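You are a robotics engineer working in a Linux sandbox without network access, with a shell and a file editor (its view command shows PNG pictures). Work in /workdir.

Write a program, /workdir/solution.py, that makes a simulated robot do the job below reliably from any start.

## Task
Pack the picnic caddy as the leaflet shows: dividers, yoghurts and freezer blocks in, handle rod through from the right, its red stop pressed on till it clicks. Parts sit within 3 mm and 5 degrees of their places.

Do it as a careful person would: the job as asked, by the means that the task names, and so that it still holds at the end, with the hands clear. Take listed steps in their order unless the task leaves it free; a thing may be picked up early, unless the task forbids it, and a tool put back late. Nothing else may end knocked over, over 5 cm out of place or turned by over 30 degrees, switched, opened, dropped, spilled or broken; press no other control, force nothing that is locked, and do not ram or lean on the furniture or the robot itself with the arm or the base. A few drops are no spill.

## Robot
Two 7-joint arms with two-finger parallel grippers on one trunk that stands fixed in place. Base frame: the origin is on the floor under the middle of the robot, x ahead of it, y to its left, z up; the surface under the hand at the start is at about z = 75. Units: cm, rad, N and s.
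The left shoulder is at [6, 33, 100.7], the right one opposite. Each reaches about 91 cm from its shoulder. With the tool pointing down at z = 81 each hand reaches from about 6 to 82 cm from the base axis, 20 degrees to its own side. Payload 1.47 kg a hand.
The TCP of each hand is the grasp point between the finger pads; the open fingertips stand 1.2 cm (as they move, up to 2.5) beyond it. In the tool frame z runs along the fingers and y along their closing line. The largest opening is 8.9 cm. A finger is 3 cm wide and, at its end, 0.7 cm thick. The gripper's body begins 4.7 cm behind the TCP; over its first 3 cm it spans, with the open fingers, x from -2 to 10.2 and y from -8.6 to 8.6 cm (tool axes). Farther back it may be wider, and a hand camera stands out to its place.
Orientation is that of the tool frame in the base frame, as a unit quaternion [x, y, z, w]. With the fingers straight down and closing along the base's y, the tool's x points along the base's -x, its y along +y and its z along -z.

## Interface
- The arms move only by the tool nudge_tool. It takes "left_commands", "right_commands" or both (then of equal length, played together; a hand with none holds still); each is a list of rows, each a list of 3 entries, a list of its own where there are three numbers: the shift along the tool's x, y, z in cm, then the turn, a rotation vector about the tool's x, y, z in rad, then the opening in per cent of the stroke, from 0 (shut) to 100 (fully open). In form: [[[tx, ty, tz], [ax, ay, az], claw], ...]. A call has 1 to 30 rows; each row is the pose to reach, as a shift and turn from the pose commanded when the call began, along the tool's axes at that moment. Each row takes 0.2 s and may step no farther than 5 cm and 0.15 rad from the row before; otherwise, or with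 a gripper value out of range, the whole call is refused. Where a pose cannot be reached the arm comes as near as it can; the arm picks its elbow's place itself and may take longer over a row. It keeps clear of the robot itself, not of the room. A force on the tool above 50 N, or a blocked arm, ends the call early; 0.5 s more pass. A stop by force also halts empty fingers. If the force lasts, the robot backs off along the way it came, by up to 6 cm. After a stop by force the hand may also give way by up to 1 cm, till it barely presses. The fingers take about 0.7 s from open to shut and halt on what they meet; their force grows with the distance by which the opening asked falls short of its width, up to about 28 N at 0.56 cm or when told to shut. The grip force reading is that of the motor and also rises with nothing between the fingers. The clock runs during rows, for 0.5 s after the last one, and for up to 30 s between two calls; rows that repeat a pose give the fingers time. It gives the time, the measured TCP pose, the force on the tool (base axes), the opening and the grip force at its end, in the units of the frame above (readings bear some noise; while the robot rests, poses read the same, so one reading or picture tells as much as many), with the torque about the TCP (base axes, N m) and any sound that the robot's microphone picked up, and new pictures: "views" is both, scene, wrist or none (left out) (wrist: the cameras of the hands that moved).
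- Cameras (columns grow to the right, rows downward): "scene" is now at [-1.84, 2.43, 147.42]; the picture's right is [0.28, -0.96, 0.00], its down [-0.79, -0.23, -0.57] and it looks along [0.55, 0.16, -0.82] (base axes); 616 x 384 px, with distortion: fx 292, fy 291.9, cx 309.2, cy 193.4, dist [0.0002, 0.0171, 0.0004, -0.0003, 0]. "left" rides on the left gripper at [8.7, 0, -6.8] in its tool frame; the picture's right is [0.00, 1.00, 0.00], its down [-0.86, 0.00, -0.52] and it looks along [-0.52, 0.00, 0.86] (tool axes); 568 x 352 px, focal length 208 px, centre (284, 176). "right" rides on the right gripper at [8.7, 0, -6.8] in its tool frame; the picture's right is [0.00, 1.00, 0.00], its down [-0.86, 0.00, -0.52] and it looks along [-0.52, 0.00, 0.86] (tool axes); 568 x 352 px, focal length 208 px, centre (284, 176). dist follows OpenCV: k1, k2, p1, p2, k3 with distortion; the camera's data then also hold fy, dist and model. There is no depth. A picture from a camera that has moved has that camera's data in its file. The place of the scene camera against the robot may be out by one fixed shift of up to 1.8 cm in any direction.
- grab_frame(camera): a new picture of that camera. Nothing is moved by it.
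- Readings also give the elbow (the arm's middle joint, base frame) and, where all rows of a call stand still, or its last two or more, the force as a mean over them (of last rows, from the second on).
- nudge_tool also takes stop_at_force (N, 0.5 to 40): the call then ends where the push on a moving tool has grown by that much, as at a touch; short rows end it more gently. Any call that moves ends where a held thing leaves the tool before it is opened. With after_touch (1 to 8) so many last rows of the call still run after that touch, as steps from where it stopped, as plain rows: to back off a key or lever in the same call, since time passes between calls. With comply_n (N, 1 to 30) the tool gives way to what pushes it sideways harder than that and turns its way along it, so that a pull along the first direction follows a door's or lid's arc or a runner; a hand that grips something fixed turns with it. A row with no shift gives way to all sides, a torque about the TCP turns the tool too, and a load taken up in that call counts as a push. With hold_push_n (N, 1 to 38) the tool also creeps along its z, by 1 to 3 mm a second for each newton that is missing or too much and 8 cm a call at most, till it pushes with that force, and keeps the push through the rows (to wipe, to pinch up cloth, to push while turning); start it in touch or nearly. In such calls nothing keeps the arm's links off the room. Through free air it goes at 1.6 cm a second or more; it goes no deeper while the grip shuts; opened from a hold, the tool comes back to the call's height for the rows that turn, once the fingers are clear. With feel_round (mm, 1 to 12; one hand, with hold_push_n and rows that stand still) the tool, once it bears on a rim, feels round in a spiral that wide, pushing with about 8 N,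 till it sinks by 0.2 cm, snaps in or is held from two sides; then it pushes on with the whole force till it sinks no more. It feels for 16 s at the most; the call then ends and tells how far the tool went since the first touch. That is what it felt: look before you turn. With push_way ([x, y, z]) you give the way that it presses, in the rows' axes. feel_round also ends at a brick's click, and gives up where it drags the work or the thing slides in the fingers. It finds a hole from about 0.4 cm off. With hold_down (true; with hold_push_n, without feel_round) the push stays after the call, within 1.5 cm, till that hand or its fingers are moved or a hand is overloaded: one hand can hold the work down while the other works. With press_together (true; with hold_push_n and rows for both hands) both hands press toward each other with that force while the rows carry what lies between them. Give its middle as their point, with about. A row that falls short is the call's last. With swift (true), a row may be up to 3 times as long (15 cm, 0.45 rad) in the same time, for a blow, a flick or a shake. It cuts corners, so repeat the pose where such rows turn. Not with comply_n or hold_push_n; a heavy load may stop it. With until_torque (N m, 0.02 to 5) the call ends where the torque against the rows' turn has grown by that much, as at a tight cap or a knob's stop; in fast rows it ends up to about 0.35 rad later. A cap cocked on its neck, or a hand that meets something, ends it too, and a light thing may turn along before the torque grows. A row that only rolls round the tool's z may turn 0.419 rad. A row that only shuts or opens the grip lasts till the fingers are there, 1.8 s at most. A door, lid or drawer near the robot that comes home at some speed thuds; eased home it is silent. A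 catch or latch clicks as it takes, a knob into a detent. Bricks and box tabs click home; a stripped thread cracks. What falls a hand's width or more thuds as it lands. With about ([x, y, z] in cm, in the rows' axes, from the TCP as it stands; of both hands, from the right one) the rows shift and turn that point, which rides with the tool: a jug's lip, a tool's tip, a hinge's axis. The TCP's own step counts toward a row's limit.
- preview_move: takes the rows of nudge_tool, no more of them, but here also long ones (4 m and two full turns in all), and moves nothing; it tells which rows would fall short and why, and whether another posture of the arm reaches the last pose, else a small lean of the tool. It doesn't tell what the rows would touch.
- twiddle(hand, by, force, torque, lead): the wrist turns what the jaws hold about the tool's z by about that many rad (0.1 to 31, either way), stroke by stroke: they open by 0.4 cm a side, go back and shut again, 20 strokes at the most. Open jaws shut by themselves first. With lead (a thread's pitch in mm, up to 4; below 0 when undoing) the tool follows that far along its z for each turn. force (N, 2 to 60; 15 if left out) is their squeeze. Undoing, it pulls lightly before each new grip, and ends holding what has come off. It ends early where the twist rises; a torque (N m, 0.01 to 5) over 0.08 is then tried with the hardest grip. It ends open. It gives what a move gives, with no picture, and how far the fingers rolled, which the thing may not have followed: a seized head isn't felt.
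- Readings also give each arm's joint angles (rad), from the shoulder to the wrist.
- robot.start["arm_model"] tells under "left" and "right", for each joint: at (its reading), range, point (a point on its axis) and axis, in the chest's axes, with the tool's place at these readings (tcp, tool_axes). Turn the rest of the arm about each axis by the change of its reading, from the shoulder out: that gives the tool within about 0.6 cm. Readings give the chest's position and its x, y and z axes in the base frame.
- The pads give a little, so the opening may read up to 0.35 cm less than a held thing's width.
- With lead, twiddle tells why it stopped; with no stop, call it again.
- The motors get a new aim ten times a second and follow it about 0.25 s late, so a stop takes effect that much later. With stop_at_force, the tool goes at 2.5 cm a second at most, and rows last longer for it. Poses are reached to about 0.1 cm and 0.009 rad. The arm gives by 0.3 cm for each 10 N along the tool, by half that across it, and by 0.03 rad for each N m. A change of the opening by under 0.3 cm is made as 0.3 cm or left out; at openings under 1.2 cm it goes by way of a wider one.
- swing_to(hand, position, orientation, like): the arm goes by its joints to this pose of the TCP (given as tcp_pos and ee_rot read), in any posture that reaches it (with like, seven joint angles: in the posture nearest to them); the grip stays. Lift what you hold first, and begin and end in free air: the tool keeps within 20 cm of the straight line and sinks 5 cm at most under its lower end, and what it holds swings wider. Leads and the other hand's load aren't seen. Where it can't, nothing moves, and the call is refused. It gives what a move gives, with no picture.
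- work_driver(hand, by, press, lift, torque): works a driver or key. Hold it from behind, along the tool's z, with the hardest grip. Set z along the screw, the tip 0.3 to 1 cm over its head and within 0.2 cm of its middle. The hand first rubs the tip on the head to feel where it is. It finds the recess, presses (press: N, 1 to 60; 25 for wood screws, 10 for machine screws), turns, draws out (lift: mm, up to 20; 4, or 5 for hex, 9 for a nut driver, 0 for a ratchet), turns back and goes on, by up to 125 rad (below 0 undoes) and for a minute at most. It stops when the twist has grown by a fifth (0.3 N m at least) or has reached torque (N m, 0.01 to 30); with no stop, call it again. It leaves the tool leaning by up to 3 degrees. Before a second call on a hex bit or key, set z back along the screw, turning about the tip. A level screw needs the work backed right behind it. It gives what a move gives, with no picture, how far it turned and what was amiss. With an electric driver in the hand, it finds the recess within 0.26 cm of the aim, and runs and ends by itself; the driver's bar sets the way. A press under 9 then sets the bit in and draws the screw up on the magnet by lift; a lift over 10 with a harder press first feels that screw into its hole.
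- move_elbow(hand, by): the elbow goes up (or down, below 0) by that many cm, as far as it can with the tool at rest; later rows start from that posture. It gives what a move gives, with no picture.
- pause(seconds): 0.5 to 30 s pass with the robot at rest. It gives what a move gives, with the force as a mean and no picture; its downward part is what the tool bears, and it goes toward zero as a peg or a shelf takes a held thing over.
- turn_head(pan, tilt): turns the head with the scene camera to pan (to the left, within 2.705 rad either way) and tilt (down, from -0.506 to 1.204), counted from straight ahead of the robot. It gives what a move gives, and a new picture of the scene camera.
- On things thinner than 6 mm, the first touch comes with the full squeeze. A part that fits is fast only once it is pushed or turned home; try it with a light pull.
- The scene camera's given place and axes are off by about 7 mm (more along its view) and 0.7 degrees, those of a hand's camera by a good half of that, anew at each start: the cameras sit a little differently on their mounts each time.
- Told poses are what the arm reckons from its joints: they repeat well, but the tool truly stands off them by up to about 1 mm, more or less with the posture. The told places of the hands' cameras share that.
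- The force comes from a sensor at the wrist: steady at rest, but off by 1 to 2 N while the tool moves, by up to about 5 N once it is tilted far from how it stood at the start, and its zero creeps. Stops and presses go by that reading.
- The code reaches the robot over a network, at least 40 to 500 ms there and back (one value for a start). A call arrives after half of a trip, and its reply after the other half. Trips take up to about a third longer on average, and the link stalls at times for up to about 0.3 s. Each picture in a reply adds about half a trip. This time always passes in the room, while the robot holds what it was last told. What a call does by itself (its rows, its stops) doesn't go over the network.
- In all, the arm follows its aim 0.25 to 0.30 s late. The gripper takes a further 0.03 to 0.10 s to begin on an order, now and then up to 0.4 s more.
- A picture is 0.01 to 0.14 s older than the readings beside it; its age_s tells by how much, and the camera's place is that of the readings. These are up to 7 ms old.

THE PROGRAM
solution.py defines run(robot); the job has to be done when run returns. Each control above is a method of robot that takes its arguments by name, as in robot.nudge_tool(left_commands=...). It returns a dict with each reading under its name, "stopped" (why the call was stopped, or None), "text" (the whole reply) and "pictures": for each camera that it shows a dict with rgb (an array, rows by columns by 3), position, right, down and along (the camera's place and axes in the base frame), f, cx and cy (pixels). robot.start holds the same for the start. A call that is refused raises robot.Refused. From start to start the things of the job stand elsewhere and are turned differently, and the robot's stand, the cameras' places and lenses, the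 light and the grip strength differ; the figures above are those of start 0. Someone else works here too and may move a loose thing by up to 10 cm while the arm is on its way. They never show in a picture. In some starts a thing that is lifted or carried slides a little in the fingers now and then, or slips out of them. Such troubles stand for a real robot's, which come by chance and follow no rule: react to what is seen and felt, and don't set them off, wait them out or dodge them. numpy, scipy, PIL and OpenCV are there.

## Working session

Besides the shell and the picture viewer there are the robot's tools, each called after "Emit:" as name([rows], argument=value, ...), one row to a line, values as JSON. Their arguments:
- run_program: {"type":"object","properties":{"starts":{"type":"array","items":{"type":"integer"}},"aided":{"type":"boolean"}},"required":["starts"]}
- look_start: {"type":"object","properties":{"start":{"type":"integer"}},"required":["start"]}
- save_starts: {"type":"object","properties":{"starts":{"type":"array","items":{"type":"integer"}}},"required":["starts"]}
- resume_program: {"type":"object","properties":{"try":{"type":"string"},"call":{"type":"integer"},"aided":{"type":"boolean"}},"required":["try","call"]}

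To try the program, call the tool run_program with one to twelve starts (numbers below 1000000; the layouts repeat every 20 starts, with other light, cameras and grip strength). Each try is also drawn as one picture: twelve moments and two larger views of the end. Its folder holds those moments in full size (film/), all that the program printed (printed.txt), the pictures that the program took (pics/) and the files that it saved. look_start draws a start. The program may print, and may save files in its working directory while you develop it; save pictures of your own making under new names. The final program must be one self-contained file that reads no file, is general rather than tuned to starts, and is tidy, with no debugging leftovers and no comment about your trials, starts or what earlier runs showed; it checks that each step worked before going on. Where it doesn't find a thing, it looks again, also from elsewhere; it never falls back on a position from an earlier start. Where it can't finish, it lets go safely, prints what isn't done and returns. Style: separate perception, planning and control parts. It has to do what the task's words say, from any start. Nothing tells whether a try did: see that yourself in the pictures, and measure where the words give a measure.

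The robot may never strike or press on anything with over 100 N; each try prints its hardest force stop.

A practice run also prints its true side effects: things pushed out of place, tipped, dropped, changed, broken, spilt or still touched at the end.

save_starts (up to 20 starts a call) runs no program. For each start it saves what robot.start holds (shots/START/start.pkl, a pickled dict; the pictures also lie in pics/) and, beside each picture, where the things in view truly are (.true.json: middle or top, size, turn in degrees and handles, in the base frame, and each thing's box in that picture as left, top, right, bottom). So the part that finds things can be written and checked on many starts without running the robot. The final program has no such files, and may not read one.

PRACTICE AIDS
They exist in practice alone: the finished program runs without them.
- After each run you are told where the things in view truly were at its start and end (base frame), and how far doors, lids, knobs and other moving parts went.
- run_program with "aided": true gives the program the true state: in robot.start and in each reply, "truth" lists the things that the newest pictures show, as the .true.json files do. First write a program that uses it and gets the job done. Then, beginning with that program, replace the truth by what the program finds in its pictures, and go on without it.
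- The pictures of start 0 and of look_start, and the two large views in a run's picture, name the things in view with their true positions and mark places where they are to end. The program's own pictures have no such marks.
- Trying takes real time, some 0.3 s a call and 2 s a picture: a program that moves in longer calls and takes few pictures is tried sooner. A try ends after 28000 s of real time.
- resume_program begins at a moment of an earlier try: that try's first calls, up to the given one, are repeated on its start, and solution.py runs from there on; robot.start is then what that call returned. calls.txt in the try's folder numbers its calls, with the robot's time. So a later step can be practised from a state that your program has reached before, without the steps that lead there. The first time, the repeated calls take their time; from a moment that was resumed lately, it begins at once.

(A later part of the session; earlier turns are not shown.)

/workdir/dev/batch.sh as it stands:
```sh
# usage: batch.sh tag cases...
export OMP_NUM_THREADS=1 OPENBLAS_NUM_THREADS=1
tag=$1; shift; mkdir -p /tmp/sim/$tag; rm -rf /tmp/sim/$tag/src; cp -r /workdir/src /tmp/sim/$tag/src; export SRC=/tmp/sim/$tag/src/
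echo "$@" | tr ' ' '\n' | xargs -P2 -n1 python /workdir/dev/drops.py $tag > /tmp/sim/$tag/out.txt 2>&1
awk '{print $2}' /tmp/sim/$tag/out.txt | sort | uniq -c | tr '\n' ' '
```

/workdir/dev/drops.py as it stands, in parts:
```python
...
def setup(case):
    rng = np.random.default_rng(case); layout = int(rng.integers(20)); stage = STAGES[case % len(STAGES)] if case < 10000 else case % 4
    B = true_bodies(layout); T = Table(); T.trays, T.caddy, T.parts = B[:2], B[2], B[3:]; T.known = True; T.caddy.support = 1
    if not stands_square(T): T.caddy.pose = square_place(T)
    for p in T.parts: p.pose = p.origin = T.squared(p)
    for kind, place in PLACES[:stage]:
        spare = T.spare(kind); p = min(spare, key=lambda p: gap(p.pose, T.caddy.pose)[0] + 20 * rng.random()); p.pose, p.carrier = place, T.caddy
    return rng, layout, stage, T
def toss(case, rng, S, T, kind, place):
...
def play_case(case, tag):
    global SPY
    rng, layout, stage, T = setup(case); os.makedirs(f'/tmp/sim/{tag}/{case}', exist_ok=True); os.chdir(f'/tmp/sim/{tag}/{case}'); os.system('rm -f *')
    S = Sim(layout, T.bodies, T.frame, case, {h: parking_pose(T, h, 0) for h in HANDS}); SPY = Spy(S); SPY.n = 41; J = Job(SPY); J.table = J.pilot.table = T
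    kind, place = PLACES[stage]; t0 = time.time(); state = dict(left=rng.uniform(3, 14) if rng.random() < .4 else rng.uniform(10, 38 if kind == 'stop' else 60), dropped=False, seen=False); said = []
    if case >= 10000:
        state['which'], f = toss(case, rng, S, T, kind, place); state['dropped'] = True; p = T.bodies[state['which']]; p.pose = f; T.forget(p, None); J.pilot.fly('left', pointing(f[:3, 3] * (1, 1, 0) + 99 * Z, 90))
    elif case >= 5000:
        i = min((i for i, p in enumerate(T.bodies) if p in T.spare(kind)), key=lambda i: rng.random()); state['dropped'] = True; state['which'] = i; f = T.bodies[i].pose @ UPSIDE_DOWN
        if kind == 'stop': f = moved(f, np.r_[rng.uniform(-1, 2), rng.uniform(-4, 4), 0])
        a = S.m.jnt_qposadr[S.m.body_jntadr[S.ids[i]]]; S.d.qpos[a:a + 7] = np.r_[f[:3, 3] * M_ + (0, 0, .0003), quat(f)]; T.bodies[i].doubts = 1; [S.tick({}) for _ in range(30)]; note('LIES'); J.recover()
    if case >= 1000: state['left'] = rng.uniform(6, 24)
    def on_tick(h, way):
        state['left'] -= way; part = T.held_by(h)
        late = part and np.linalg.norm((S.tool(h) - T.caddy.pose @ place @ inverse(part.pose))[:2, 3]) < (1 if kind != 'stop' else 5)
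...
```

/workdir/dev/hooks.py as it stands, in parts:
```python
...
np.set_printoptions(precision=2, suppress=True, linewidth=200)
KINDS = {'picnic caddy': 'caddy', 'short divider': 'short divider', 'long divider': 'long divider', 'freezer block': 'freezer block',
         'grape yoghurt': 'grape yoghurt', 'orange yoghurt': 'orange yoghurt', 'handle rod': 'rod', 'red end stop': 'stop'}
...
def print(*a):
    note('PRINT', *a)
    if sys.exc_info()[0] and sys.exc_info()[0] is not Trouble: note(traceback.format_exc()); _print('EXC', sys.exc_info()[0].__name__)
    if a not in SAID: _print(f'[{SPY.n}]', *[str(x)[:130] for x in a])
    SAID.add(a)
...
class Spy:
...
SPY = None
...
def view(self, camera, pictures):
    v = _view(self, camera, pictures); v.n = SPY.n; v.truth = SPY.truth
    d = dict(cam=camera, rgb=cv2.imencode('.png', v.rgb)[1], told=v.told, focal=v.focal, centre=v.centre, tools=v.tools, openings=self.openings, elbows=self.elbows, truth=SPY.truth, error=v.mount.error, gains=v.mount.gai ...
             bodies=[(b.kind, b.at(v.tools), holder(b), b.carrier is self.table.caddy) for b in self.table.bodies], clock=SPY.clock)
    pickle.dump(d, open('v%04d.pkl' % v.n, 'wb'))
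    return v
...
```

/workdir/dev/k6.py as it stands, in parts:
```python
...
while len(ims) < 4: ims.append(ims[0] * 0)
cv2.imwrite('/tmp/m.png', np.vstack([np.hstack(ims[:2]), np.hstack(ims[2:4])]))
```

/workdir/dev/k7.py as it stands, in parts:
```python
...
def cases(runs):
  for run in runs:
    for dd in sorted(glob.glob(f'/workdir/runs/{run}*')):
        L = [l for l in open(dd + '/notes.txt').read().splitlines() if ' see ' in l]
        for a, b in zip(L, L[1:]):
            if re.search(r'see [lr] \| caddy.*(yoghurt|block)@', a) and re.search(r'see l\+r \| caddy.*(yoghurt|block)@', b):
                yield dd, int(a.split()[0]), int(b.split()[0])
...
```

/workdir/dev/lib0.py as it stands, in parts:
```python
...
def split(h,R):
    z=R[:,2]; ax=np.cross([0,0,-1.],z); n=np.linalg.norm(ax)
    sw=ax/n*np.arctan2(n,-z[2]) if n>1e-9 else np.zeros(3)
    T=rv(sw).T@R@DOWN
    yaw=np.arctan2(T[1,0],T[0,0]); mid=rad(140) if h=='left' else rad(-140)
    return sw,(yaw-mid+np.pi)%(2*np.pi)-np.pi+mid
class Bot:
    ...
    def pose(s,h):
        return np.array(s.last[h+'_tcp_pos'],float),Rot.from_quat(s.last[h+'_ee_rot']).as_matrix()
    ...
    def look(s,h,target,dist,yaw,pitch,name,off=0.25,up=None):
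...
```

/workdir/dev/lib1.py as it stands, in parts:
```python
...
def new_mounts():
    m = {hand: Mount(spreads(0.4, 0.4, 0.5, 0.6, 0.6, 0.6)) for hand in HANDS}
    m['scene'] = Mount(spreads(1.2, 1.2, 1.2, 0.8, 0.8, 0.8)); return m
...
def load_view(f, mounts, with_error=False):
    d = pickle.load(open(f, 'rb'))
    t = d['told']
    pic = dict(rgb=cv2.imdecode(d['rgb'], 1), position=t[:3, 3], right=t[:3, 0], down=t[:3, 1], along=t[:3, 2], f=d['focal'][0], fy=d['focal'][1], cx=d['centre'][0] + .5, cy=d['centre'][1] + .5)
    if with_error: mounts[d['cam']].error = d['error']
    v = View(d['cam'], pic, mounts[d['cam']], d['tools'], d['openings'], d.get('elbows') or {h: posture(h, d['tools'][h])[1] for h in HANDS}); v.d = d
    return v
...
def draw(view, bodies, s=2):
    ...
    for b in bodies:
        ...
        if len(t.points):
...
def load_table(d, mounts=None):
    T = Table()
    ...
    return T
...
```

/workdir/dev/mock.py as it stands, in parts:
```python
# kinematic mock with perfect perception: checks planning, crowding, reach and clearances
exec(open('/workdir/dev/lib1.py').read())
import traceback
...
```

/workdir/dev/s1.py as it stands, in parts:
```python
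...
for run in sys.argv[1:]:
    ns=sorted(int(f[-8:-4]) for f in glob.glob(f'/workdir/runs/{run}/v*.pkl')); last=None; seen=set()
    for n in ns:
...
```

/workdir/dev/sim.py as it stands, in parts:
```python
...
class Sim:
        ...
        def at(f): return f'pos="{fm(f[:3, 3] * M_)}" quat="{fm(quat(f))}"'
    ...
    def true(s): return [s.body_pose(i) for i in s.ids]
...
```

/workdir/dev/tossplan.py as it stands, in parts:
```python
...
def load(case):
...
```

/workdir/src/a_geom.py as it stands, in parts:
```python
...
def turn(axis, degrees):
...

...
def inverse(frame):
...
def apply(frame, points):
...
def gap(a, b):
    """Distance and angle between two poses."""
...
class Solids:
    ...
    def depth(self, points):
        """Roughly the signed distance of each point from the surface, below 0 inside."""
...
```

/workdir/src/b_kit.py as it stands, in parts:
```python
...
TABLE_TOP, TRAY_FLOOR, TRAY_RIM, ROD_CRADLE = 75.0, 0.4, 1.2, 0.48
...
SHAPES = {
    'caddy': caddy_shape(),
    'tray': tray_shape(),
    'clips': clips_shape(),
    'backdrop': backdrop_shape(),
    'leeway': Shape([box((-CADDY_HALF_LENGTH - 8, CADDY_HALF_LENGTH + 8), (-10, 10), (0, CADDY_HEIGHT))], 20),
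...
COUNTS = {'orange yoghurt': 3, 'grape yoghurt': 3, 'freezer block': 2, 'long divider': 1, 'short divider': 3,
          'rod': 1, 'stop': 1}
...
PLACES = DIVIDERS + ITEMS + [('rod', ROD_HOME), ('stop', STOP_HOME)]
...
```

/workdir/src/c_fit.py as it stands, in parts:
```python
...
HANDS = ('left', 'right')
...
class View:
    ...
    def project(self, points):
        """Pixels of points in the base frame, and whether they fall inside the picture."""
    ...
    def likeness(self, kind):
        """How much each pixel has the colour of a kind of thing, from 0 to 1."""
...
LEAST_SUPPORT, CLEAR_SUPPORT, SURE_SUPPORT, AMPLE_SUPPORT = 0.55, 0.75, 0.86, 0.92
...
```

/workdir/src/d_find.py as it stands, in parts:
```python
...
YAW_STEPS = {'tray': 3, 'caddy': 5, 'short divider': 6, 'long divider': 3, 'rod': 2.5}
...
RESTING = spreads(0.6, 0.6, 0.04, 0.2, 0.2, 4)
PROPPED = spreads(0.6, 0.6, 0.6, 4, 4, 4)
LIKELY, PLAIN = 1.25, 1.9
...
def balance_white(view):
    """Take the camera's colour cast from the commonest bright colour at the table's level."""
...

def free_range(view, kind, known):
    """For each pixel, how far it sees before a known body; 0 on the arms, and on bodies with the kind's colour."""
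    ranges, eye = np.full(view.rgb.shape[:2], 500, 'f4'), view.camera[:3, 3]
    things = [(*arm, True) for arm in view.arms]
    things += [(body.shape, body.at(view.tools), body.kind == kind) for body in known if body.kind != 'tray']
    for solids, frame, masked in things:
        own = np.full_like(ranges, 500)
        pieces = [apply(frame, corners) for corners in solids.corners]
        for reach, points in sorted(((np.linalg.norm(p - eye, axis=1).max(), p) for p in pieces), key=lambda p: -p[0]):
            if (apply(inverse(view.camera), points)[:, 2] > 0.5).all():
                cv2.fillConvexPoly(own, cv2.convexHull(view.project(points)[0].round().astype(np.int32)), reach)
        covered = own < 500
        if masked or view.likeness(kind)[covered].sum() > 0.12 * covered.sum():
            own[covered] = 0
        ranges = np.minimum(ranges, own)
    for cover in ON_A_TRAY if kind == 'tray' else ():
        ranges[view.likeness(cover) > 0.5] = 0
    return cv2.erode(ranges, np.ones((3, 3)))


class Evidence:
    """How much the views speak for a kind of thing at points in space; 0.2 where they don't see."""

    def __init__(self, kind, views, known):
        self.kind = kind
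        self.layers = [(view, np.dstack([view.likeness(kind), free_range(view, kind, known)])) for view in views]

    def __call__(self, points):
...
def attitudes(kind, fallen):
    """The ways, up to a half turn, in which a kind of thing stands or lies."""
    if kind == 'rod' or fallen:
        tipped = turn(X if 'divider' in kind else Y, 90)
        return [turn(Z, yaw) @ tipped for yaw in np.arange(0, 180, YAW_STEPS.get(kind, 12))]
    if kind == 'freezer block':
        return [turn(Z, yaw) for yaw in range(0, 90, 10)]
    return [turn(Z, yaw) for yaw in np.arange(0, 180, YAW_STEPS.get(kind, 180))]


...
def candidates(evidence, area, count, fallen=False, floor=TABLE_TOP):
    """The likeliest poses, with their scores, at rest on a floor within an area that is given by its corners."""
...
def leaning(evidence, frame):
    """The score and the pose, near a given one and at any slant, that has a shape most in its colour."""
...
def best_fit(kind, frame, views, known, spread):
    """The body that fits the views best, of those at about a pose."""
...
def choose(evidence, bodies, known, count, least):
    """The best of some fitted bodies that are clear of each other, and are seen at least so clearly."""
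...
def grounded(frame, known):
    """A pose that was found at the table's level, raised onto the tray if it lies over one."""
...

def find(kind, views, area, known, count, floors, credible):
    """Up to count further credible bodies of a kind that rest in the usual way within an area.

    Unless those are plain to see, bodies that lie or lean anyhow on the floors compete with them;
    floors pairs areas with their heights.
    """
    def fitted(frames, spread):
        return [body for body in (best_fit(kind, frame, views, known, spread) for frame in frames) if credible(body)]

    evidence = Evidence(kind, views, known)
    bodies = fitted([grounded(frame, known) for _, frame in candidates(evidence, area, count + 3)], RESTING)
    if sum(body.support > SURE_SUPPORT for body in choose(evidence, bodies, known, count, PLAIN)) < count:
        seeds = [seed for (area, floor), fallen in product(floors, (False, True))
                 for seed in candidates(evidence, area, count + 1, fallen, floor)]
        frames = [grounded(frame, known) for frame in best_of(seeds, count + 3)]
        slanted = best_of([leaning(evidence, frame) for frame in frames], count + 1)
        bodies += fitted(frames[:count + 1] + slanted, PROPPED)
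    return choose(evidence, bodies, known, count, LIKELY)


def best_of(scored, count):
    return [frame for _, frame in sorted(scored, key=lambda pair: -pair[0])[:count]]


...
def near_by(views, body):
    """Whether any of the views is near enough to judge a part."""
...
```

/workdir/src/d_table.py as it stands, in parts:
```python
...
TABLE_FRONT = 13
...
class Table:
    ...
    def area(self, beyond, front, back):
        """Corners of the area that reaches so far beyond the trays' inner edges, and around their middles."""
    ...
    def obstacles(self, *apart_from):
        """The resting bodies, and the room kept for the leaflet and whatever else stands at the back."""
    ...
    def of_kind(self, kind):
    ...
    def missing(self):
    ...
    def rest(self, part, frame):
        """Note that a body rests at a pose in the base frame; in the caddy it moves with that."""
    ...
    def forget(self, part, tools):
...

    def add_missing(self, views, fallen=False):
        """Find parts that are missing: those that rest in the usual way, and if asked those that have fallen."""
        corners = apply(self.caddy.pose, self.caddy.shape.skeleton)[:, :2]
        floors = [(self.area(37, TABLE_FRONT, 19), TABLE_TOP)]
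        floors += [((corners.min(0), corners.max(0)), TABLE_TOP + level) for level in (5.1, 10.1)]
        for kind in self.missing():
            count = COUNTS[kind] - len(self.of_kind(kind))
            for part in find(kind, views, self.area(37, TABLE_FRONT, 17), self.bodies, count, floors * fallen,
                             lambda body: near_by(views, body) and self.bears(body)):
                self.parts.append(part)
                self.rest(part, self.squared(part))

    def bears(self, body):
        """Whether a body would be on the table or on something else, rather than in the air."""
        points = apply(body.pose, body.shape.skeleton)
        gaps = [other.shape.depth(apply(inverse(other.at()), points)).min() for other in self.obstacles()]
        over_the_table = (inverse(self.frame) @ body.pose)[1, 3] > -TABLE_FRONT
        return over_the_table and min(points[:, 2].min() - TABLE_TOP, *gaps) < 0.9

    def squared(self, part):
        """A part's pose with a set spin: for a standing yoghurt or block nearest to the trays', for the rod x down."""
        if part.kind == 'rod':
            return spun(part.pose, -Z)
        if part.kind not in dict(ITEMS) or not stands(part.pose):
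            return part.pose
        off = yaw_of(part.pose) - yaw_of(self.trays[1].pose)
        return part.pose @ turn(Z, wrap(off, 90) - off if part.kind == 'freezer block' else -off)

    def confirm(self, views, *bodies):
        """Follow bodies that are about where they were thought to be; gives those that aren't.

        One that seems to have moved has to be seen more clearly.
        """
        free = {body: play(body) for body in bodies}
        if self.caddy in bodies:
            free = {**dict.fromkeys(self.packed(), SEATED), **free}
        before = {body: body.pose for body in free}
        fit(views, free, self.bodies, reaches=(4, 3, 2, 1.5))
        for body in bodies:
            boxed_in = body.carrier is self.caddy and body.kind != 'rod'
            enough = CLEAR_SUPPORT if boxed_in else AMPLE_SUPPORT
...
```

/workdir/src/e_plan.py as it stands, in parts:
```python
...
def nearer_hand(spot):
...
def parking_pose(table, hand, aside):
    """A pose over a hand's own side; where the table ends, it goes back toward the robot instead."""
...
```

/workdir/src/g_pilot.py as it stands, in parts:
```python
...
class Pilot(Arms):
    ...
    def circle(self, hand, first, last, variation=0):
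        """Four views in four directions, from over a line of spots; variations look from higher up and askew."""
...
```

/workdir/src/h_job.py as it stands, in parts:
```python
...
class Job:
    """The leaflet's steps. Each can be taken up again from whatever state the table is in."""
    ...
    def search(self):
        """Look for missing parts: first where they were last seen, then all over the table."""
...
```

```bash
cd /workdir && python - <<'E'
import sys; sys.path.insert(0,'dev'); from ed import F
s=open('src/d_find.py').read()
a=s.index('def find(kind'); b=s.index('def best_of(')
open('src/d_find.py','w').write(s[:a]+s[b:])
s=open('src/d_table.py').read()
a=s.index('    def add_missing('); b=s.index('    def squared(')
s=s[:a]+'''    def add_missing(self, views, fallen=False):
        """Find parts that are missing: those that rest in the usual way, and if asked those that have fallen."""
        for kind in self.missing():
            for part in self.find(kind, views, COUNTS[kind] - len(self.of_kind(kind)), fallen):
                self.parts.append(part)
                self.rest(part, self.squared(part))

    def find(self, kind, views, count, fallen):
        """Up to count further parts of a kind; fallen ones compete, unless the others are plain to see."""
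        def seeds(number, area, *manner):
            found = candidates(evidence, area, number + 3, *manner)
            return [(score, grounded(frame, known)) for score, frame in found if self.in_the_open(frame)][:number]

        def fitted(frames, spread):
            bodies = [best_fit(kind, frame, views, known, spread) for frame in frames]
            return [body for body in bodies if near_by(views, body) and self.bears(body)]

        known = self.bodies
        evidence = Evidence(kind, views, known)
        parts = fitted([frame for _, frame in seeds(count + 3, self.area(37, TABLE_FRONT, 17))], RESTING)
        if fallen and sum(part.support > SURE_SUPPORT for part in choose(evidence, parts, known, count, PLAIN)) < count:
            frames = best_of([seed for (area, floor), tipped in product(self.floors(), (False, True))
                              for seed in seeds(count + 1, area, tipped, floor)], count + 3)
            slanted = best_of([leaning(evidence, frame) for frame in frames], count + 1)
            parts += fitted(frames[:count + 1] + slanted, PROPPED)
        return choose(evidence, parts, known, count, LIKELY)

    def floors(self):
        """The areas on which a fallen part may lie, with their heights: the table, the caddy's walls and its load."""
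        corners = apply(self.caddy.pose, self.caddy.shape.skeleton)[:, :2]
        return ([(self.area(37, TABLE_FRONT, 19), TABLE_TOP)]
                + [((corners.min(0), corners.max(0)), TABLE_TOP + level) for level in (5.1, 10.1)])

    def in_the_open(self, frame):
        """Whether a pose is over the table, and clear of what stands at the back."""
        spot = (inverse(self.frame) @ frame)[:3, 3]
        return spot[1] > -TABLE_FRONT and SHAPES['backdrop'].depth(spot[None])[0] > 0

    def bears(self, body):
        """Whether a body would be in the open, on the table or on something else rather than in the air."""
        points = apply(body.pose, body.shape.skeleton)
        gaps = [other.shape.depth(apply(inverse(other.at()), points)).min() for other in self.obstacles()]
        return self.in_the_open(body.pose) and min(points[:, 2].min() - TABLE_TOP, *gaps) < 0.9

'''+s[b:]
open('src/d_table.py','w').write(s)
E
grep -n "find(" dev/hooks.py dev/sim.py dev/mock.py dev/survey.py | head
cat > /tmp/t4.py <<'E'
exec(open('/workdir/dev/lib1.py').read())
run=sys.argv[1]; kind='short divider'
fs=sorted(f for f in glob.glob(f'{run}/v*.pkl') if int(sys.argv[2])<=int(f[-8:-4])<=int(sys.argv[3]))
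M=new_mounts(); V=[load_view(f,M,True) for f in fs]
for v in V:
    if 'gains' in v.d: v.mount.gains=v.d['gains']
T=load_table(V[-1].d,M); print(T.missing(), [(t['centre'],t.get('yaw')) for t in V[-1].d['truth'] if 'short' in t['name']])
t=time.time(); F=T.find(kind,V,1,True); print(time.time()-t)
for b in F: print(b.pose[:3,3],b.pose[2,:3],b.support,b.tint,b.mark)
ims=[draw(v,F,1) for v in V]; cv2.imwrite('/tmp/m.png',np.vstack([np.hstack(ims[:2]),np.hstack(ims[2:4])]))
E
export OMP_NUM_THREADS=1 OPENBLAS_NUM_THREADS=1; python /tmp/t4.py runs/063_start1057 94 100; sed -n 25,58p runs/063_start1057/notes.txt | cut -c1-150 | grep -v " see "
```

```text
['short divider'] [([44.0, 2.5, 78.1], 0.0), ([44.1, 8.2, 78.1], 0.0), ([41.2, 16.9, 80.4], -86.0)]
7.969386339187622
[43.18 16.84 80.83] [-0.77 -0.28  0.57] 0.5271581567568379 0.5724853689011529 0.1510677549627061
78 739   rest short divider  [41.58 17.05 80.46] [0.99 0.15 0.  ] 0.99
78 739   plan short divider 15.82 left [41.58 17.05 80.46] tool z [-0.68  0.17 -0.72] grip [6.41 0.   2.3 ] yaw -164 open 2.2 0.7s
78 739   plan short divider 15.82 left [41.58 17.05 80.46] tool z [-0.68  0.17 -0.72] grip [6.41 0.   2.3 ] yaw -164 open 2.2 1.2s
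78 739   drawing short divider 1.99 left [41.6  18.15 83.68] [-11.     0.24   0.  ] True 5.2s
85 779   feel left 3 True short [0.05 1.11 1.27] [-0.7  0.6  1. ]
87 788 PRINT put in the short divider: room had to be made round the short divider
87 788 RECOVER
91 789 FORGET short divider [41.58 17.05 80.46]
100 811   rest short divider  [59.05 45.47 81.11] [-0.93  0.36  0.02] 0.8
108 835   rest short divider  [55.21 44.08 77.4 ] [ 0. -0.  1.] 0.56
108 835   plan short divider 39.83 left [55.21 44.08 77.4 ] tool z [ 0.01  0.77 -0.64] grip [-6.41  0.    2.3 ] yaw 89 open 2.2 4.9s
108 835   plan short divider 39.83 left [55.21 44.08 77.4 ] tool z [ 0.01  0.77 -0.64] grip [-6.41  0.    2.3 ] yaw 89 open 2.2 22.4s
108 835   drawing short divider inf 0.0s
108 835 PRINT put in the short divider: there is no way to take the short divider
108 835 RECOVER
111 835   plan short divider 40.11 left [54.87 44.21 77.39] tool z [ 0.01  0.77 -0.64] grip [-6.41  0.    2.3 ] yaw 89 open 2.2 4.9s
111 835   plan short divider 40.11 left [54.87 44.21 77.39] tool z [ 0.01  0.77 -0.64] grip [-6.41  0.    2.3 ] yaw 89 open 2.2 22.5s
111 835   drawing short divider inf 0.0s
111 835 PRINT put in the short divider: there is no way to take the short divider
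111 835 RECOVER
114 835 FORGET short divider [54.87 44.21 77.39]
122 905   rest short divider  [41.74 20.07 80.82] [-0.28 -0.68  0.68] 0.68
```

View /tmp/m.png

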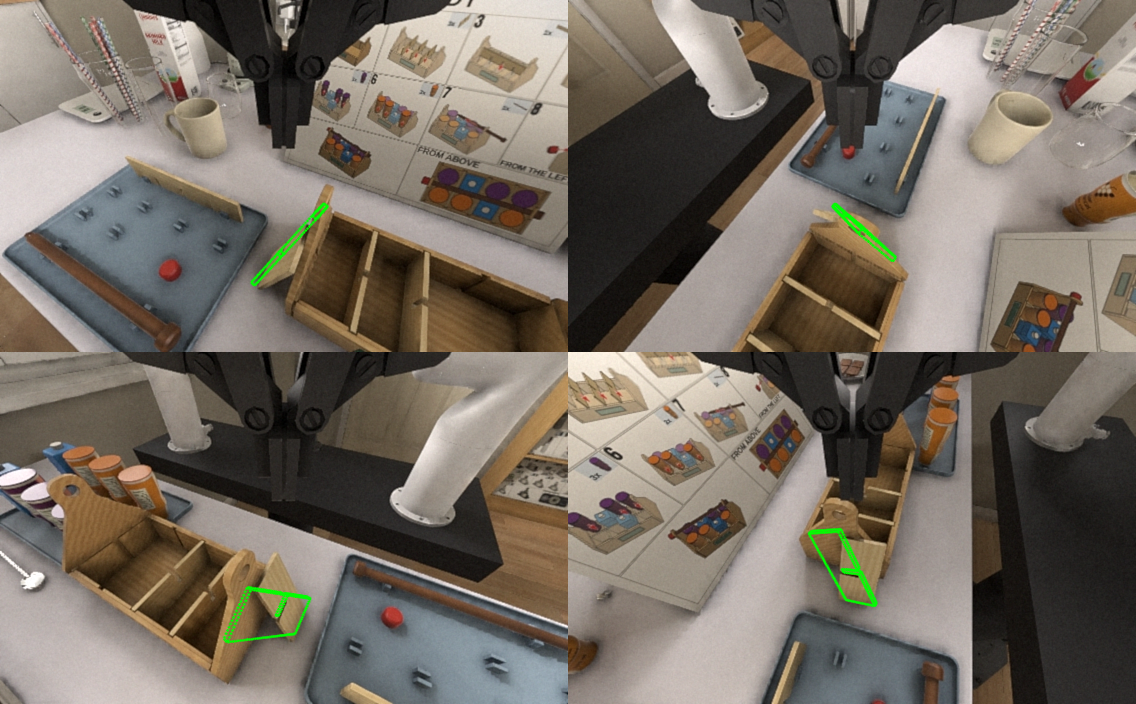

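```bash
cd /workdir && cat > dev/tossviews.py <<'E'
"""usage: tossviews.py cases...  saves four views round a tossed divider in /tmp/tv/case"""
import sys; __name__='x'; exec(open('/workdir/dev/drops.py').read())
for case in map(int, sys.argv[1:]):
    rng, layout, stage, T = setup(case); os.makedirs(f'/tmp/tv/{case}', exist_ok=True); os.chdir(f'/tmp/tv/{case}'); os.system('rm -f *')
    S = Sim(layout, T.bodies, T.frame, case, {h: parking_pose(T, h, 0) for h in HANDS}); SPY = Spy(S); SPY.n = 41; J = Job(SPY); J.table = J.pilot.table = T
    kind, place = PLACES[stage]; i, f = toss(case, rng, S, T, kind, place); p = T.bodies[i]; p.pose = f; T.forget(p, None)
    for v in J.pilot.look('left','right'): balance_white(v)
    os.system('rm -f v*')
    J.pilot.circle(nearer_hand(f[:3,3]), f[:3,3], f[:3,3]); pickle.dump((kind, S.true()[i]), open('true.pkl', 'wb'))
E
python - <<'E' > /tmp/tv_cases
import re
for l in open('/tmp/toss/plan0.txt'):
    m=re.search(r'up \[(.*?)\]',l)
    if not m: continue
    u=[abs(float(x)) for x in m.group(1).split()]
    if ' caddy ' in l or u[0]>.25: print(l.split()[0])
E
wc -l /tmp/tv_cases; export OMP_NUM_THREADS=1 OPENBLAS_NUM_THREADS=1; time (cat /tmp/tv_cases | xargs -P2 -n6 python dev/tossviews.py 2>&1 | tail -5); ls /tmp/tv/10002
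```

```text
41 /tmp/tv_cases
log.txt
notes.txt
true.pkl
v0045.pkl
v0047.pkl
v0049.pkl
v0051.pkl
real	0m33.460s
user	0m58.145s
sys	0m1.021s
```

```bash
cd /workdir && cat > dev/tossfind.py <<'E'
exec(open('/workdir/dev/lib1.py').read())
def load(case):
    if ':' in case:
        run,a,b=case.split(':'); fs=sorted(f for f in glob.glob(f'/workdir/runs/{run}/v*.pkl') if int(a)<=int(f[-8:-4])<=int(b)); kind,true='short divider',None
    else: fs=sorted(glob.glob(f'/tmp/tv/{case}/v*.pkl')); kind,true=pickle.load(open(f'/tmp/tv/{case}/true.pkl','rb'))
    M=new_mounts(); V=[load_view(f,M,True) for f in fs]
    for v in V:
        if 'gains' in v.d: v.mount.gains=v.d['gains']
    return load_table(V[-1].d,M),V,kind,true
def err(a,b): return min((gap(a@turn(Z,y),b) for y in (0,180)),key=lambda g:g[1])
if sys.argv[0].endswith('tossfind.py'):
  for case in sys.argv[1:]:
    T,V,kind,true=load(case); t=time.time(); F=T.find(kind,V,1,True); t=time.time()-t
    c=inverse(T.caddy.pose)@(true if true is not None else F[0].pose if F else np.eye(4))
    e=err(F[0].pose,true) if F and true is not None else (9,99)
    print(case,'NONE' if not F else 'ok' if e[0]<.5 and e[1]<6 else 'FLIP' if e[0]<.5 and e[1]>170 else 'WRONG',kind[:5],c[:3,3].round(1),c[2,:3].round(2),*([f'sup {F[0].support:.2f} tint {F[0].tint:.2f} err {e[0]:.1f}/{e[1]:.0f}'] if F else []),f'{t:.0f}s',flush=True)
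    ims=[draw(v,F,1) for v in V]; cv2.imwrite(f'/tmp/tv/{case}.png',np.vstack([np.hstack(ims[:2]),np.hstack(ims[2:4])]))
E
echo 063_start1057:94:100 063_start1057:72:78 | tr ' ' '\n' >> /tmp/tv_cases
export OMP_NUM_THREADS=1 OPENBLAS_NUM_THREADS=1; time (cat /tmp/tv_cases | xargs -P2 -n6 python dev/tossfind.py 2>&1 | sort > /tmp/tv/r0.txt); awk '{print $2}' /tmp/tv/r0.txt | sort | uniq -c; grep -v " ok " /tmp/tv/r0.txt
```

```text
     14 NONE
     10 WRONG
     19 ok
063_start1057:72:78 WRONG short [-14.4  -2.8   5.4] [ 0.94 -0.35  0.  ] sup 0.99 tint 0.97 err 9.0/99 9s
063_start1057:94:100 WRONG short [-14.3  -0.9   5.8] [-0.77 -0.28  0.57] sup 0.53 tint 0.57 err 9.0/99 8s
10002 NONE short [-14.6  -2.3   5.3] [ 0.93  0.37 -0.  ] 9s
10008 NONE short [-8.4 -2.   3.7] [-0.5  -0.87  0.02] 8s
10014 WRONG short [-8.6 -2.6  3.9] [ 0.54  0.84 -0.02] sup 0.66 tint 0.55 err 7.1/159 9s
10026 NONE short [ 4.8 -1.   5.6] [-0.51  0.01  0.86] 6s
10031 WRONG long  [-7.4 -6.8  5.4] [ 0.41  0.87 -0.26] sup 0.68 tint 0.82 err 2.2/179 17s
10033 WRONG short [-2.8  1.7  3.7] [-0.48  0.87 -0.02] sup 0.65 tint 0.42 err 6.6/122 9s
10042 NONE short [ 3.4 -0.7  3.4] [-0.43  0.9  -0.05] 1s
10045 WRONG short [ 1.  -2.   3.8] [-0.5  -0.86  0.02] sup 0.66 tint 0.41 err 6.9/97 10s
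10055 NONE long  [-0.1 -1.2  7. ] [-0.18 -0.98  0.11] 8s
10056 NONE short [-1.2  0.7  3.5] [-0.42 -0.9  -0.09] 4s
10058 NONE short [ 8.2 -1.3  3.6] [ 0.46 -0.89 -0.03] 4s
10063 WRONG long  [-7.1 -7.1  5.2] [ 0.37  0.86 -0.36] sup 0.56 tint 0.77 err 2.0/36 17s
10073 NONE short [-8.4 -1.7  5.7] [ 0. -1. -0.] 8s
10082 NONE short [-2.9  2.2  3.8] [ 0.51 -0.86 -0.02] 8s
10084 WRONG short [-8.5 -2.1  3.8] [0.51 0.86 0.02] sup 0.80 tint 0.62 err 1.4/24 9s
10090 NONE short [-3.3 -1.6  4.7] [0.53 0.78 0.35] 9s
10108 NONE short [-6.  -2.3  3.9] [-0.43  0.87  0.25] 7s
10110 WRONG short [7.9 2.  3.8] [-0.5  -0.87  0.02] sup 0.64 tint 0.34 err 5.8/122 9s
10114 NONE short [ 0.8 -1.   5.5] [-0.51 -0.4   0.76] 7s
10125 NONE short [-7.3 -0.5  5.7] [-0.13  0.96  0.24] 8s
10126 WRONG short [-9.   1.1  4.6] [-0.49  0.78  0.39] sup 0.64 tint 0.45 err 6.1/133 8s
10128 NONE short [-2.2 -0.3  0.9] [-0. -1.  0.] 5s
real	3m44.071s
user	6m45.627s
sys	0m3.938s
```

```bash
cd /workdir && cat > /tmp/t5.py <<'E'
import sys; sys.argv[0]='x'; exec(open('/workdir/dev/tossfind.py').read())
rows=[]
for case in sys.argv[1:]:
    T,V,kind,true=load(case); row=[]
    for v in V[1:3]:
        px=v.project(apply(T.caddy.pose,T.caddy.shape.skeleton))[0]; c=np.clip(px.mean(0).astype(int),(150,110),v.size-(150,110)); sl=np.s_[c[1]-110:c[1]+110,c[0]-150:c[0]+150]
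        L=v.likeness(kind); fr=free_range(v,kind,T.bodies)
        row+=[v.rgb[...,::-1][sl],np.dstack([L*255,L*255,np.maximum(L*255,(fr==0)*110)]).astype('u1')[sl]]
    rows.append(np.hstack(row))
cv2.imwrite('/tmp/m.png',np.vstack(rows))
E
export OMP_NUM_THREADS=1 OPENBLAS_NUM_THREADS=1; python /tmp/t5.py 063_start1057:94:100 10008 10026 10073; grep -l "divider slipped" runs/*/printed.txt
```

```text
runs/024_start41/printed.txt
runs/024_start53/printed.txt
runs/024_start55/printed.txt
runs/024_start62/printed.txt
runs/025_start41/printed.txt
runs/025_start53/printed.txt
runs/025_start63/printed.txt
runs/046_start2001/printed.txt
runs/046_start2002/printed.txt
runs/046_start2005/printed.txt
runs/046_start2009/printed.txt
runs/058_start3000/printed.txt
runs/058_start3007/printed.txt
runs/058_start3016/printed.txt
runs/062_start1057/printed.txt
```

View /tmp/m.png

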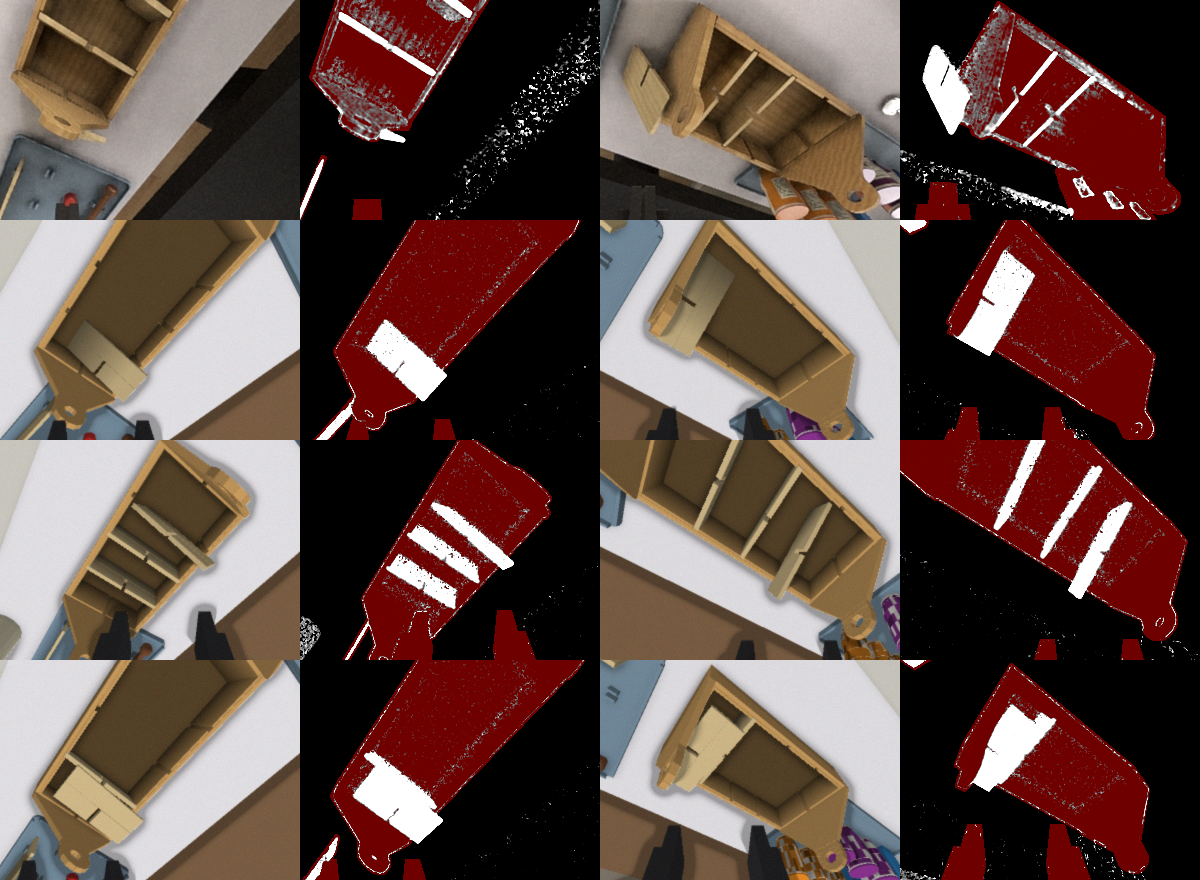

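```bash
cd /workdir && python - <<'E'
import sys; sys.path.insert(0,'dev'); from ed import F
with F('src/d_find.py') as f:
    f.sub('''def free_range(view, kind, known):
    """For each pixel, how far it sees before a known body; 0 on the arms, and on bodies with the kind's colour."""
''','''def free_range(view, kind, known, share):
    """For each pixel, how far it sees before a known body.

    It is 0 on the arms, and on bodies of which more than a share has the kind's colour.
    """
''')
    f.sub('> 0.12 * covered.sum()','> share * covered.sum()')
    f.sub('''    def __init__(self, kind, views, known):
        self.kind = kind
        self.layers = [(view, np.dstack([view.likeness(kind), free_range(view, kind, known)])) for view in views]
''','''    def __init__(self, kind, views, known, share=0.12):
        self.kind = kind
        self.layers = [(view, np.dstack([view.likeness(kind), free_range(view, kind, known, share)])) for view in views]
''')
    f.sub('''        tipped = turn(X if 'divider' in kind else Y, 90)
        return [turn(Z, yaw) @ tipped for yaw in np.arange(0, 180, YAW_STEPS.get(kind, 12))]
''','''        axes = {'short divider': (X, Y), 'long divider': (X,)}.get(kind, (Y,))
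        return [turn(Z, yaw) @ turn(axis, 90) for axis in axes for yaw in np.arange(0, 180, YAW_STEPS.get(kind, 12))]
''')
with F('src/d_table.py') as f:
    f.sub('''            frames = best_of([seed for (area, floor), tipped''','''            if 'divider' in kind:  # it may lie in the caddy and lend that its colour
                evidence = Evidence(kind, views, known, 0.6)
            frames = best_of([seed for (area, floor), tipped''')
E
sed -i 's/free_range(v,kind,T.bodies)/free_range(v,kind,T.bodies,.6)/' /tmp/t5.py
export OMP_NUM_THREADS=1 OPENBLAS_NUM_THREADS=1; time (cat /tmp/tv_cases | xargs -P2 -n6 python dev/tossfind.py 2>&1 | sort > /tmp/tv/r1.txt); awk '{print $2}' /tmp/tv/r1.txt | sort | uniq -c; grep -v " ok " /tmp/tv/r1.txt
```

```text
      6 WRONG
     37 ok
063_start1057:72:78 WRONG short [-14.4  -2.8   5.4] [-0.94  0.35  0.  ] sup 0.98 tint 0.97 err 9.0/99 10s
063_start1057:94:100 WRONG short [-14.4  -2.9   5.4] [-0.94  0.35  0.  ] sup 0.99 tint 0.95 err 9.0/99 10s
10014 WRONG short [-8.6 -2.6  3.9] [ 0.54  0.84 -0.02] sup 0.82 tint 0.64 err 3.2/36 12s
10084 WRONG short [-8.5 -2.1  3.8] [0.51 0.86 0.02] sup 0.61 tint 0.75 err 1.8/42 12s
10090 WRONG short [-3.3 -1.6  4.7] [0.53 0.78 0.35] sup 0.69 tint 0.82 err 0.5/16 11s
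10126 WRONG short [-9.   1.1  4.6] [-0.49  0.78  0.39] sup 0.75 tint 0.77 err 2.6/132 9s
real	4m28.094s
user	8m3.495s
sys	0m3.134s
```

```bash
cd /workdir && python - <<'E'
import cv2,numpy as np
cv2.imwrite('/tmp/m.png',np.vstack([cv2.imread(f'/tmp/tv/{c}.png') for c in (10014,10084)]))
E
```

```text
(no output)
```

View /tmp/m.png

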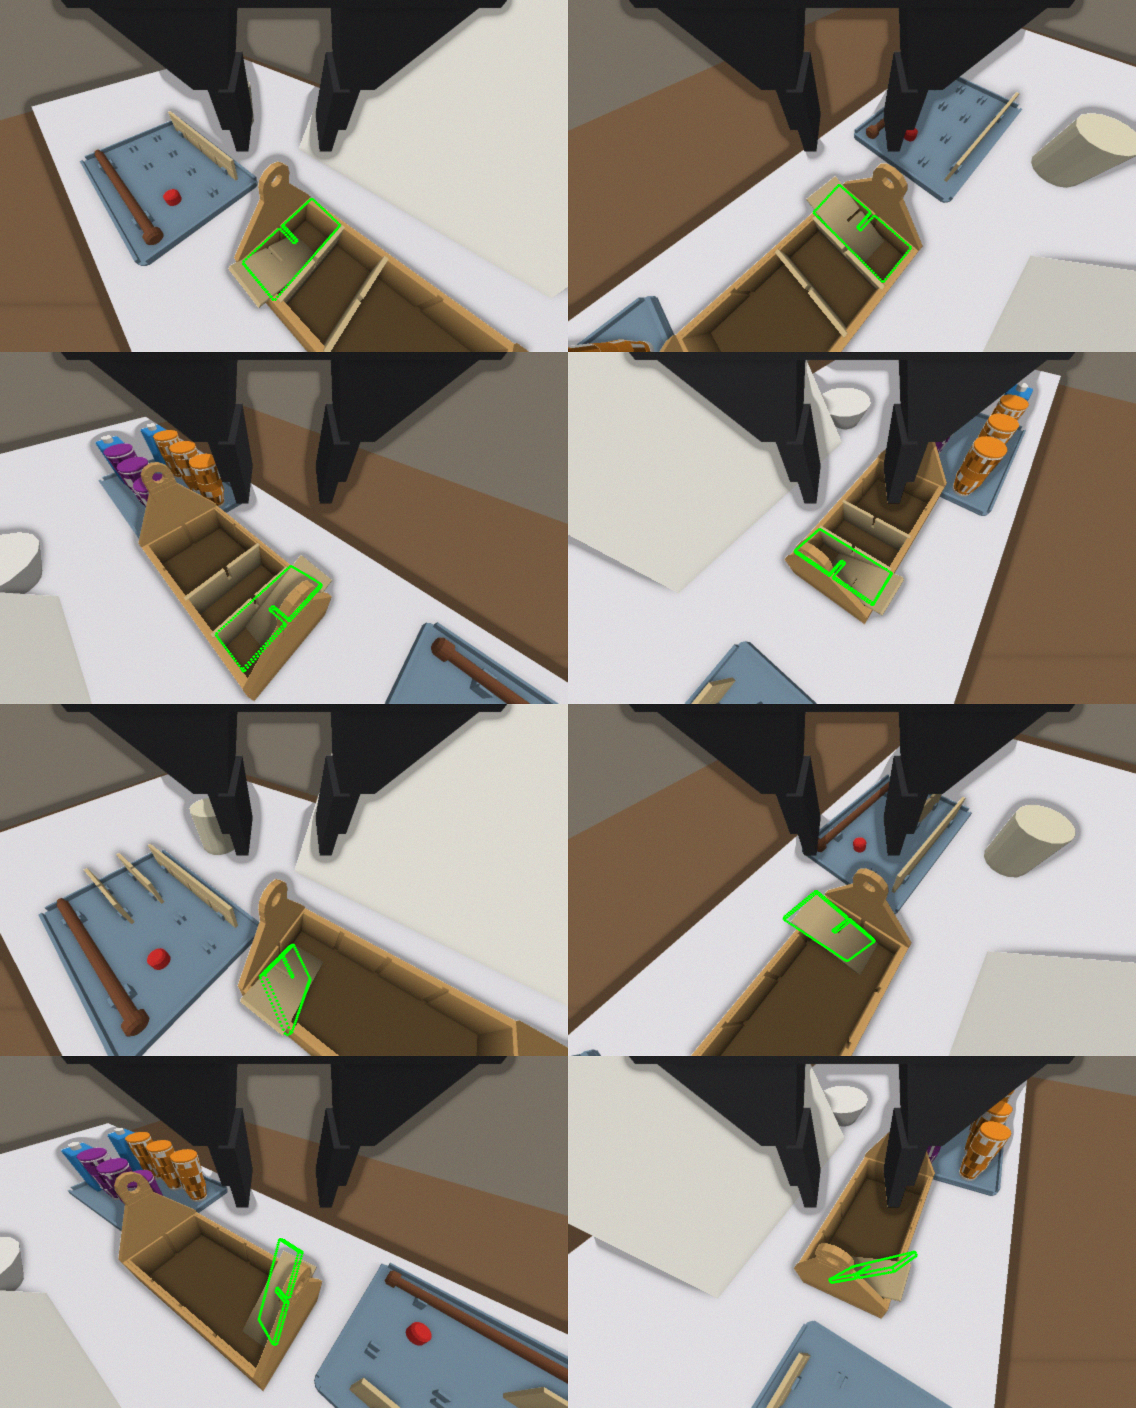

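```bash
cd /workdir && python - <<'E'
import sys; sys.path.insert(0,'dev'); from ed import F
with F('src/d_find.py') as f:
    f.sub('''    """The ways, up to a half turn, in which a kind of thing stands or lies."""
''','''    """The ways, up to a half turn, in which a kind of thing stands, or lies or leans once it has fallen."""
''')
    f.sub('''        axes = {'short divider': (X, Y), 'long divider': (X,)}.get(kind, (Y,))
        return [turn(Z, yaw) @ turn(axis, 90) for axis in axes for yaw in np.arange(0, 180, YAW_STEPS.get(kind, 12))]
''','''        tipped = turn(X if 'divider' in kind else Y, 90)
        return [turn(Z, yaw) @ turn(Y, slope) @ tipped for yaw in np.arange(0, 180, YAW_STEPS.get(kind, 12))
                for slope in ((0, -31, 31, 90) if kind == 'short divider' else (0,))]
''')
E
export OMP_NUM_THREADS=1 OPENBLAS_NUM_THREADS=1; time (cat /tmp/tv_cases | xargs -P2 -n6 python dev/tossfind.py 2>&1 | sort > /tmp/tv/r2.txt); awk '{print $2}' /tmp/tv/r2.txt | sort | uniq -c; grep -v " ok " /tmp/tv/r2.txt; cat dev/drop2.py
```

```text
      2 WRONG
     41 ok
063_start1057:72:78 WRONG short [-14.4  -2.8   5.5] [-0.94  0.35  0.  ] sup 0.99 tint 0.97 err 9.0/99 10s
063_start1057:94:100 WRONG short [-14.4  -2.9   5.4] [-0.94  0.35  0.  ] sup 0.99 tint 0.95 err 9.0/99 8s


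# ---- development: emulated slips anywhere on the way ----
DROP = dict(p={'divider': 0.25, 'block': 0.3, 'yoghurt': 0.3, 'rod': 0.5, 'stop': 0.7}, most=5, skip=())
RNG = np.random.default_rng()
DROPS, ARMED = [], {}
_pick = Pilot.pick
def pick(self, way, lift=2.5):
    ARMED.clear()
    _pick(self, way, lift)
    kind = way.part.kind
    key = kind, len([p for p in self.table.of_kind(kind) if p.carrier is self.table.caddy])
    if lift > 2 and key not in [k for k, _ in DROPS] and sum(d for _, d in DROPS) < DROP['most']:
        DROPS.append((key, RNG.random() < max([0] + [p for k, p in DROP['p'].items() if k in kind])))
        if DROPS[-1][1]: ARMED[way.hand] = RNG.uniform(0.05, 1.0)
Pilot.pick = pick
_travel = Arms.travel
def travel(self, hand, poses):
    if hand not in ARMED or not self.holds(hand): return _travel(self, hand, poses)
    k = int(ARMED.pop(hand) * len(poses)); a = max(0, k - 8)
    if a: _travel(self, hand, poses[:a])
    origin, asked = poses[a - 1] if a else self.tools[hand], self.asked[hand]
    rest = (poses + [poses[-1]] * 3)[a:k + 3]
    rows = self.rows(hand, [inverse(origin) @ f for f in rest])
    for r in rows[hand + '_commands'][k - a:]: r[2] = min(100, 100 * (self.openings[hand] + 1.2) / FULL_OPENING)
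    note('DROP', self.table.held_by(hand).kind, k, len(poses), apply(inverse(self.table.caddy.pose), poses[min(k, len(poses) - 1)][:3, 3]))
    self.note(self.robot.nudge_tool(**rows))
    self.grip(hand, asked)
    self.check_hold(hand)
    raise Trouble('caught again')
Arms.travel = travel
_steps = Job.steps
Job.steps = lambda s: [st for st in _steps(s) if not any(k in st[0] for k in DROP['skip'])]
real	4m16.523s
user	7m45.904s
sys	0m1.309s
```

```bash
cd /workdir && timeout 570 bash dev/batch.sh w 10002 10008 10026 10033 10042 10073 10031 10055 10022 10114; cat /tmp/sim/w/out.txt | cut -c1-200
```

```text
     10 ok 10002 ok L18 s2 short divider | table [-13.3   2.7   5.3] tilt 90 | troubles 1 calls 52 F5 25s 
10008 ok L9 s0 short divider | L tray [-20.4   2.2   2. ] tilt 84 | troubles 1 calls 108 F5 32s 
10026 ok L11 s2 short divider | L tray [-39.3  -4.2   2.4] tilt 59 | troubles 1 calls 53 F5 20s 
10033 ok L15 s1 short divider | L tray [-25.2   2.4   1.7] tilt 109 | troubles 1 calls 79 F5 29s 
10042 ok L12 s2 short divider | table [-9.4 -7.6  0.2] tilt 90 | troubles 1 calls 53 F5 27s 
10073 ok L16 s1 short divider | caddy [ 0.7 -2.7  4.1] tilt 84 | troubles 1 calls 50 F5 21s 
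10031 ok L2 s3 long divider | L tray [-34.5   6.3   1.8] tilt 90 | troubles 1 calls 52 F5 25s 
10055 ok L16 s3 long divider | caddy [-4.7 -5.2  5.7] tilt 90 | troubles 1 calls 51 F5 28s 
10022 ok L14 s2 short divider | L tray [-19.5   0.4   2. ] tilt 94 | troubles 1 calls 64 F5 29s 
10114 ok L7 s2 short divider | caddy [ 7.9 -1.3  5.7] tilt 32 | troubles 1 calls 53 F5 20s 
```

```bash
cd /workdir && sed -i "s/state\['which'\], f = toss(case, rng, S/state['which'], f = toss(case, setup(case)[0], S/" dev/drops.py && timeout 570 bash dev/batch.sh w 10008 10014 10026 10033 10042 10073 10031 10055 10022 10114 10058 10084 10110 10126 10128 10125; cat /tmp/sim/w/out.txt | cut -c1-200
```

```text
10014 FAIL L4 s2 short divider | caddy [-8.6 -2.6  3.9] tilt 91 | troubles 9 calls 93 F24 94s ['short divider']
10026 ok L11 s2 short divider | caddy [ 4.8 -1.   5.6] tilt 31 | troubles 1 calls 38 F5 15s 
10033 FAIL L15 s1 short divider | caddy [-2.8  1.7  3.7] tilt 91 | troubles 9 calls 121 F8 58s ['short divider', 'short divider']
10042 ok L12 s2 short divider | caddy [ 3.4 -0.7  3.4] tilt 93 | troubles 1 calls 50 F5 35s 
10008 FAIL L9 s0 short divider | caddy [-8.4 -2.   3.7] tilt 89 | troubles 8 calls 1075 F13 387s ['short divider', 'short divider']
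10073 FAIL L16 s1 short divider | caddy [-8.4 -1.7  5.7] tilt 90 | troubles 9 calls 120 F18 207s ['short divider']
10031 ok L2 s3 long divider | caddy [-7.4 -6.8  5.4] tilt 105 | troubles 1 calls 52 F5 27s 
10022 ok L14 s2 short divider | L tray [-37.7   0.7   1.8] tilt 90 | troubles 1 calls 50 F5 20s 
10114 ok L7 s2 short divider | caddy [ 0.8 -1.   5.5] tilt 41 | troubles 1 calls 53 F5 19s 
10055 ok L16 s3 long divider | caddy [-0.1 -1.2  7. ] tilt 84 | troubles 4 calls 79 F17 49s 
```

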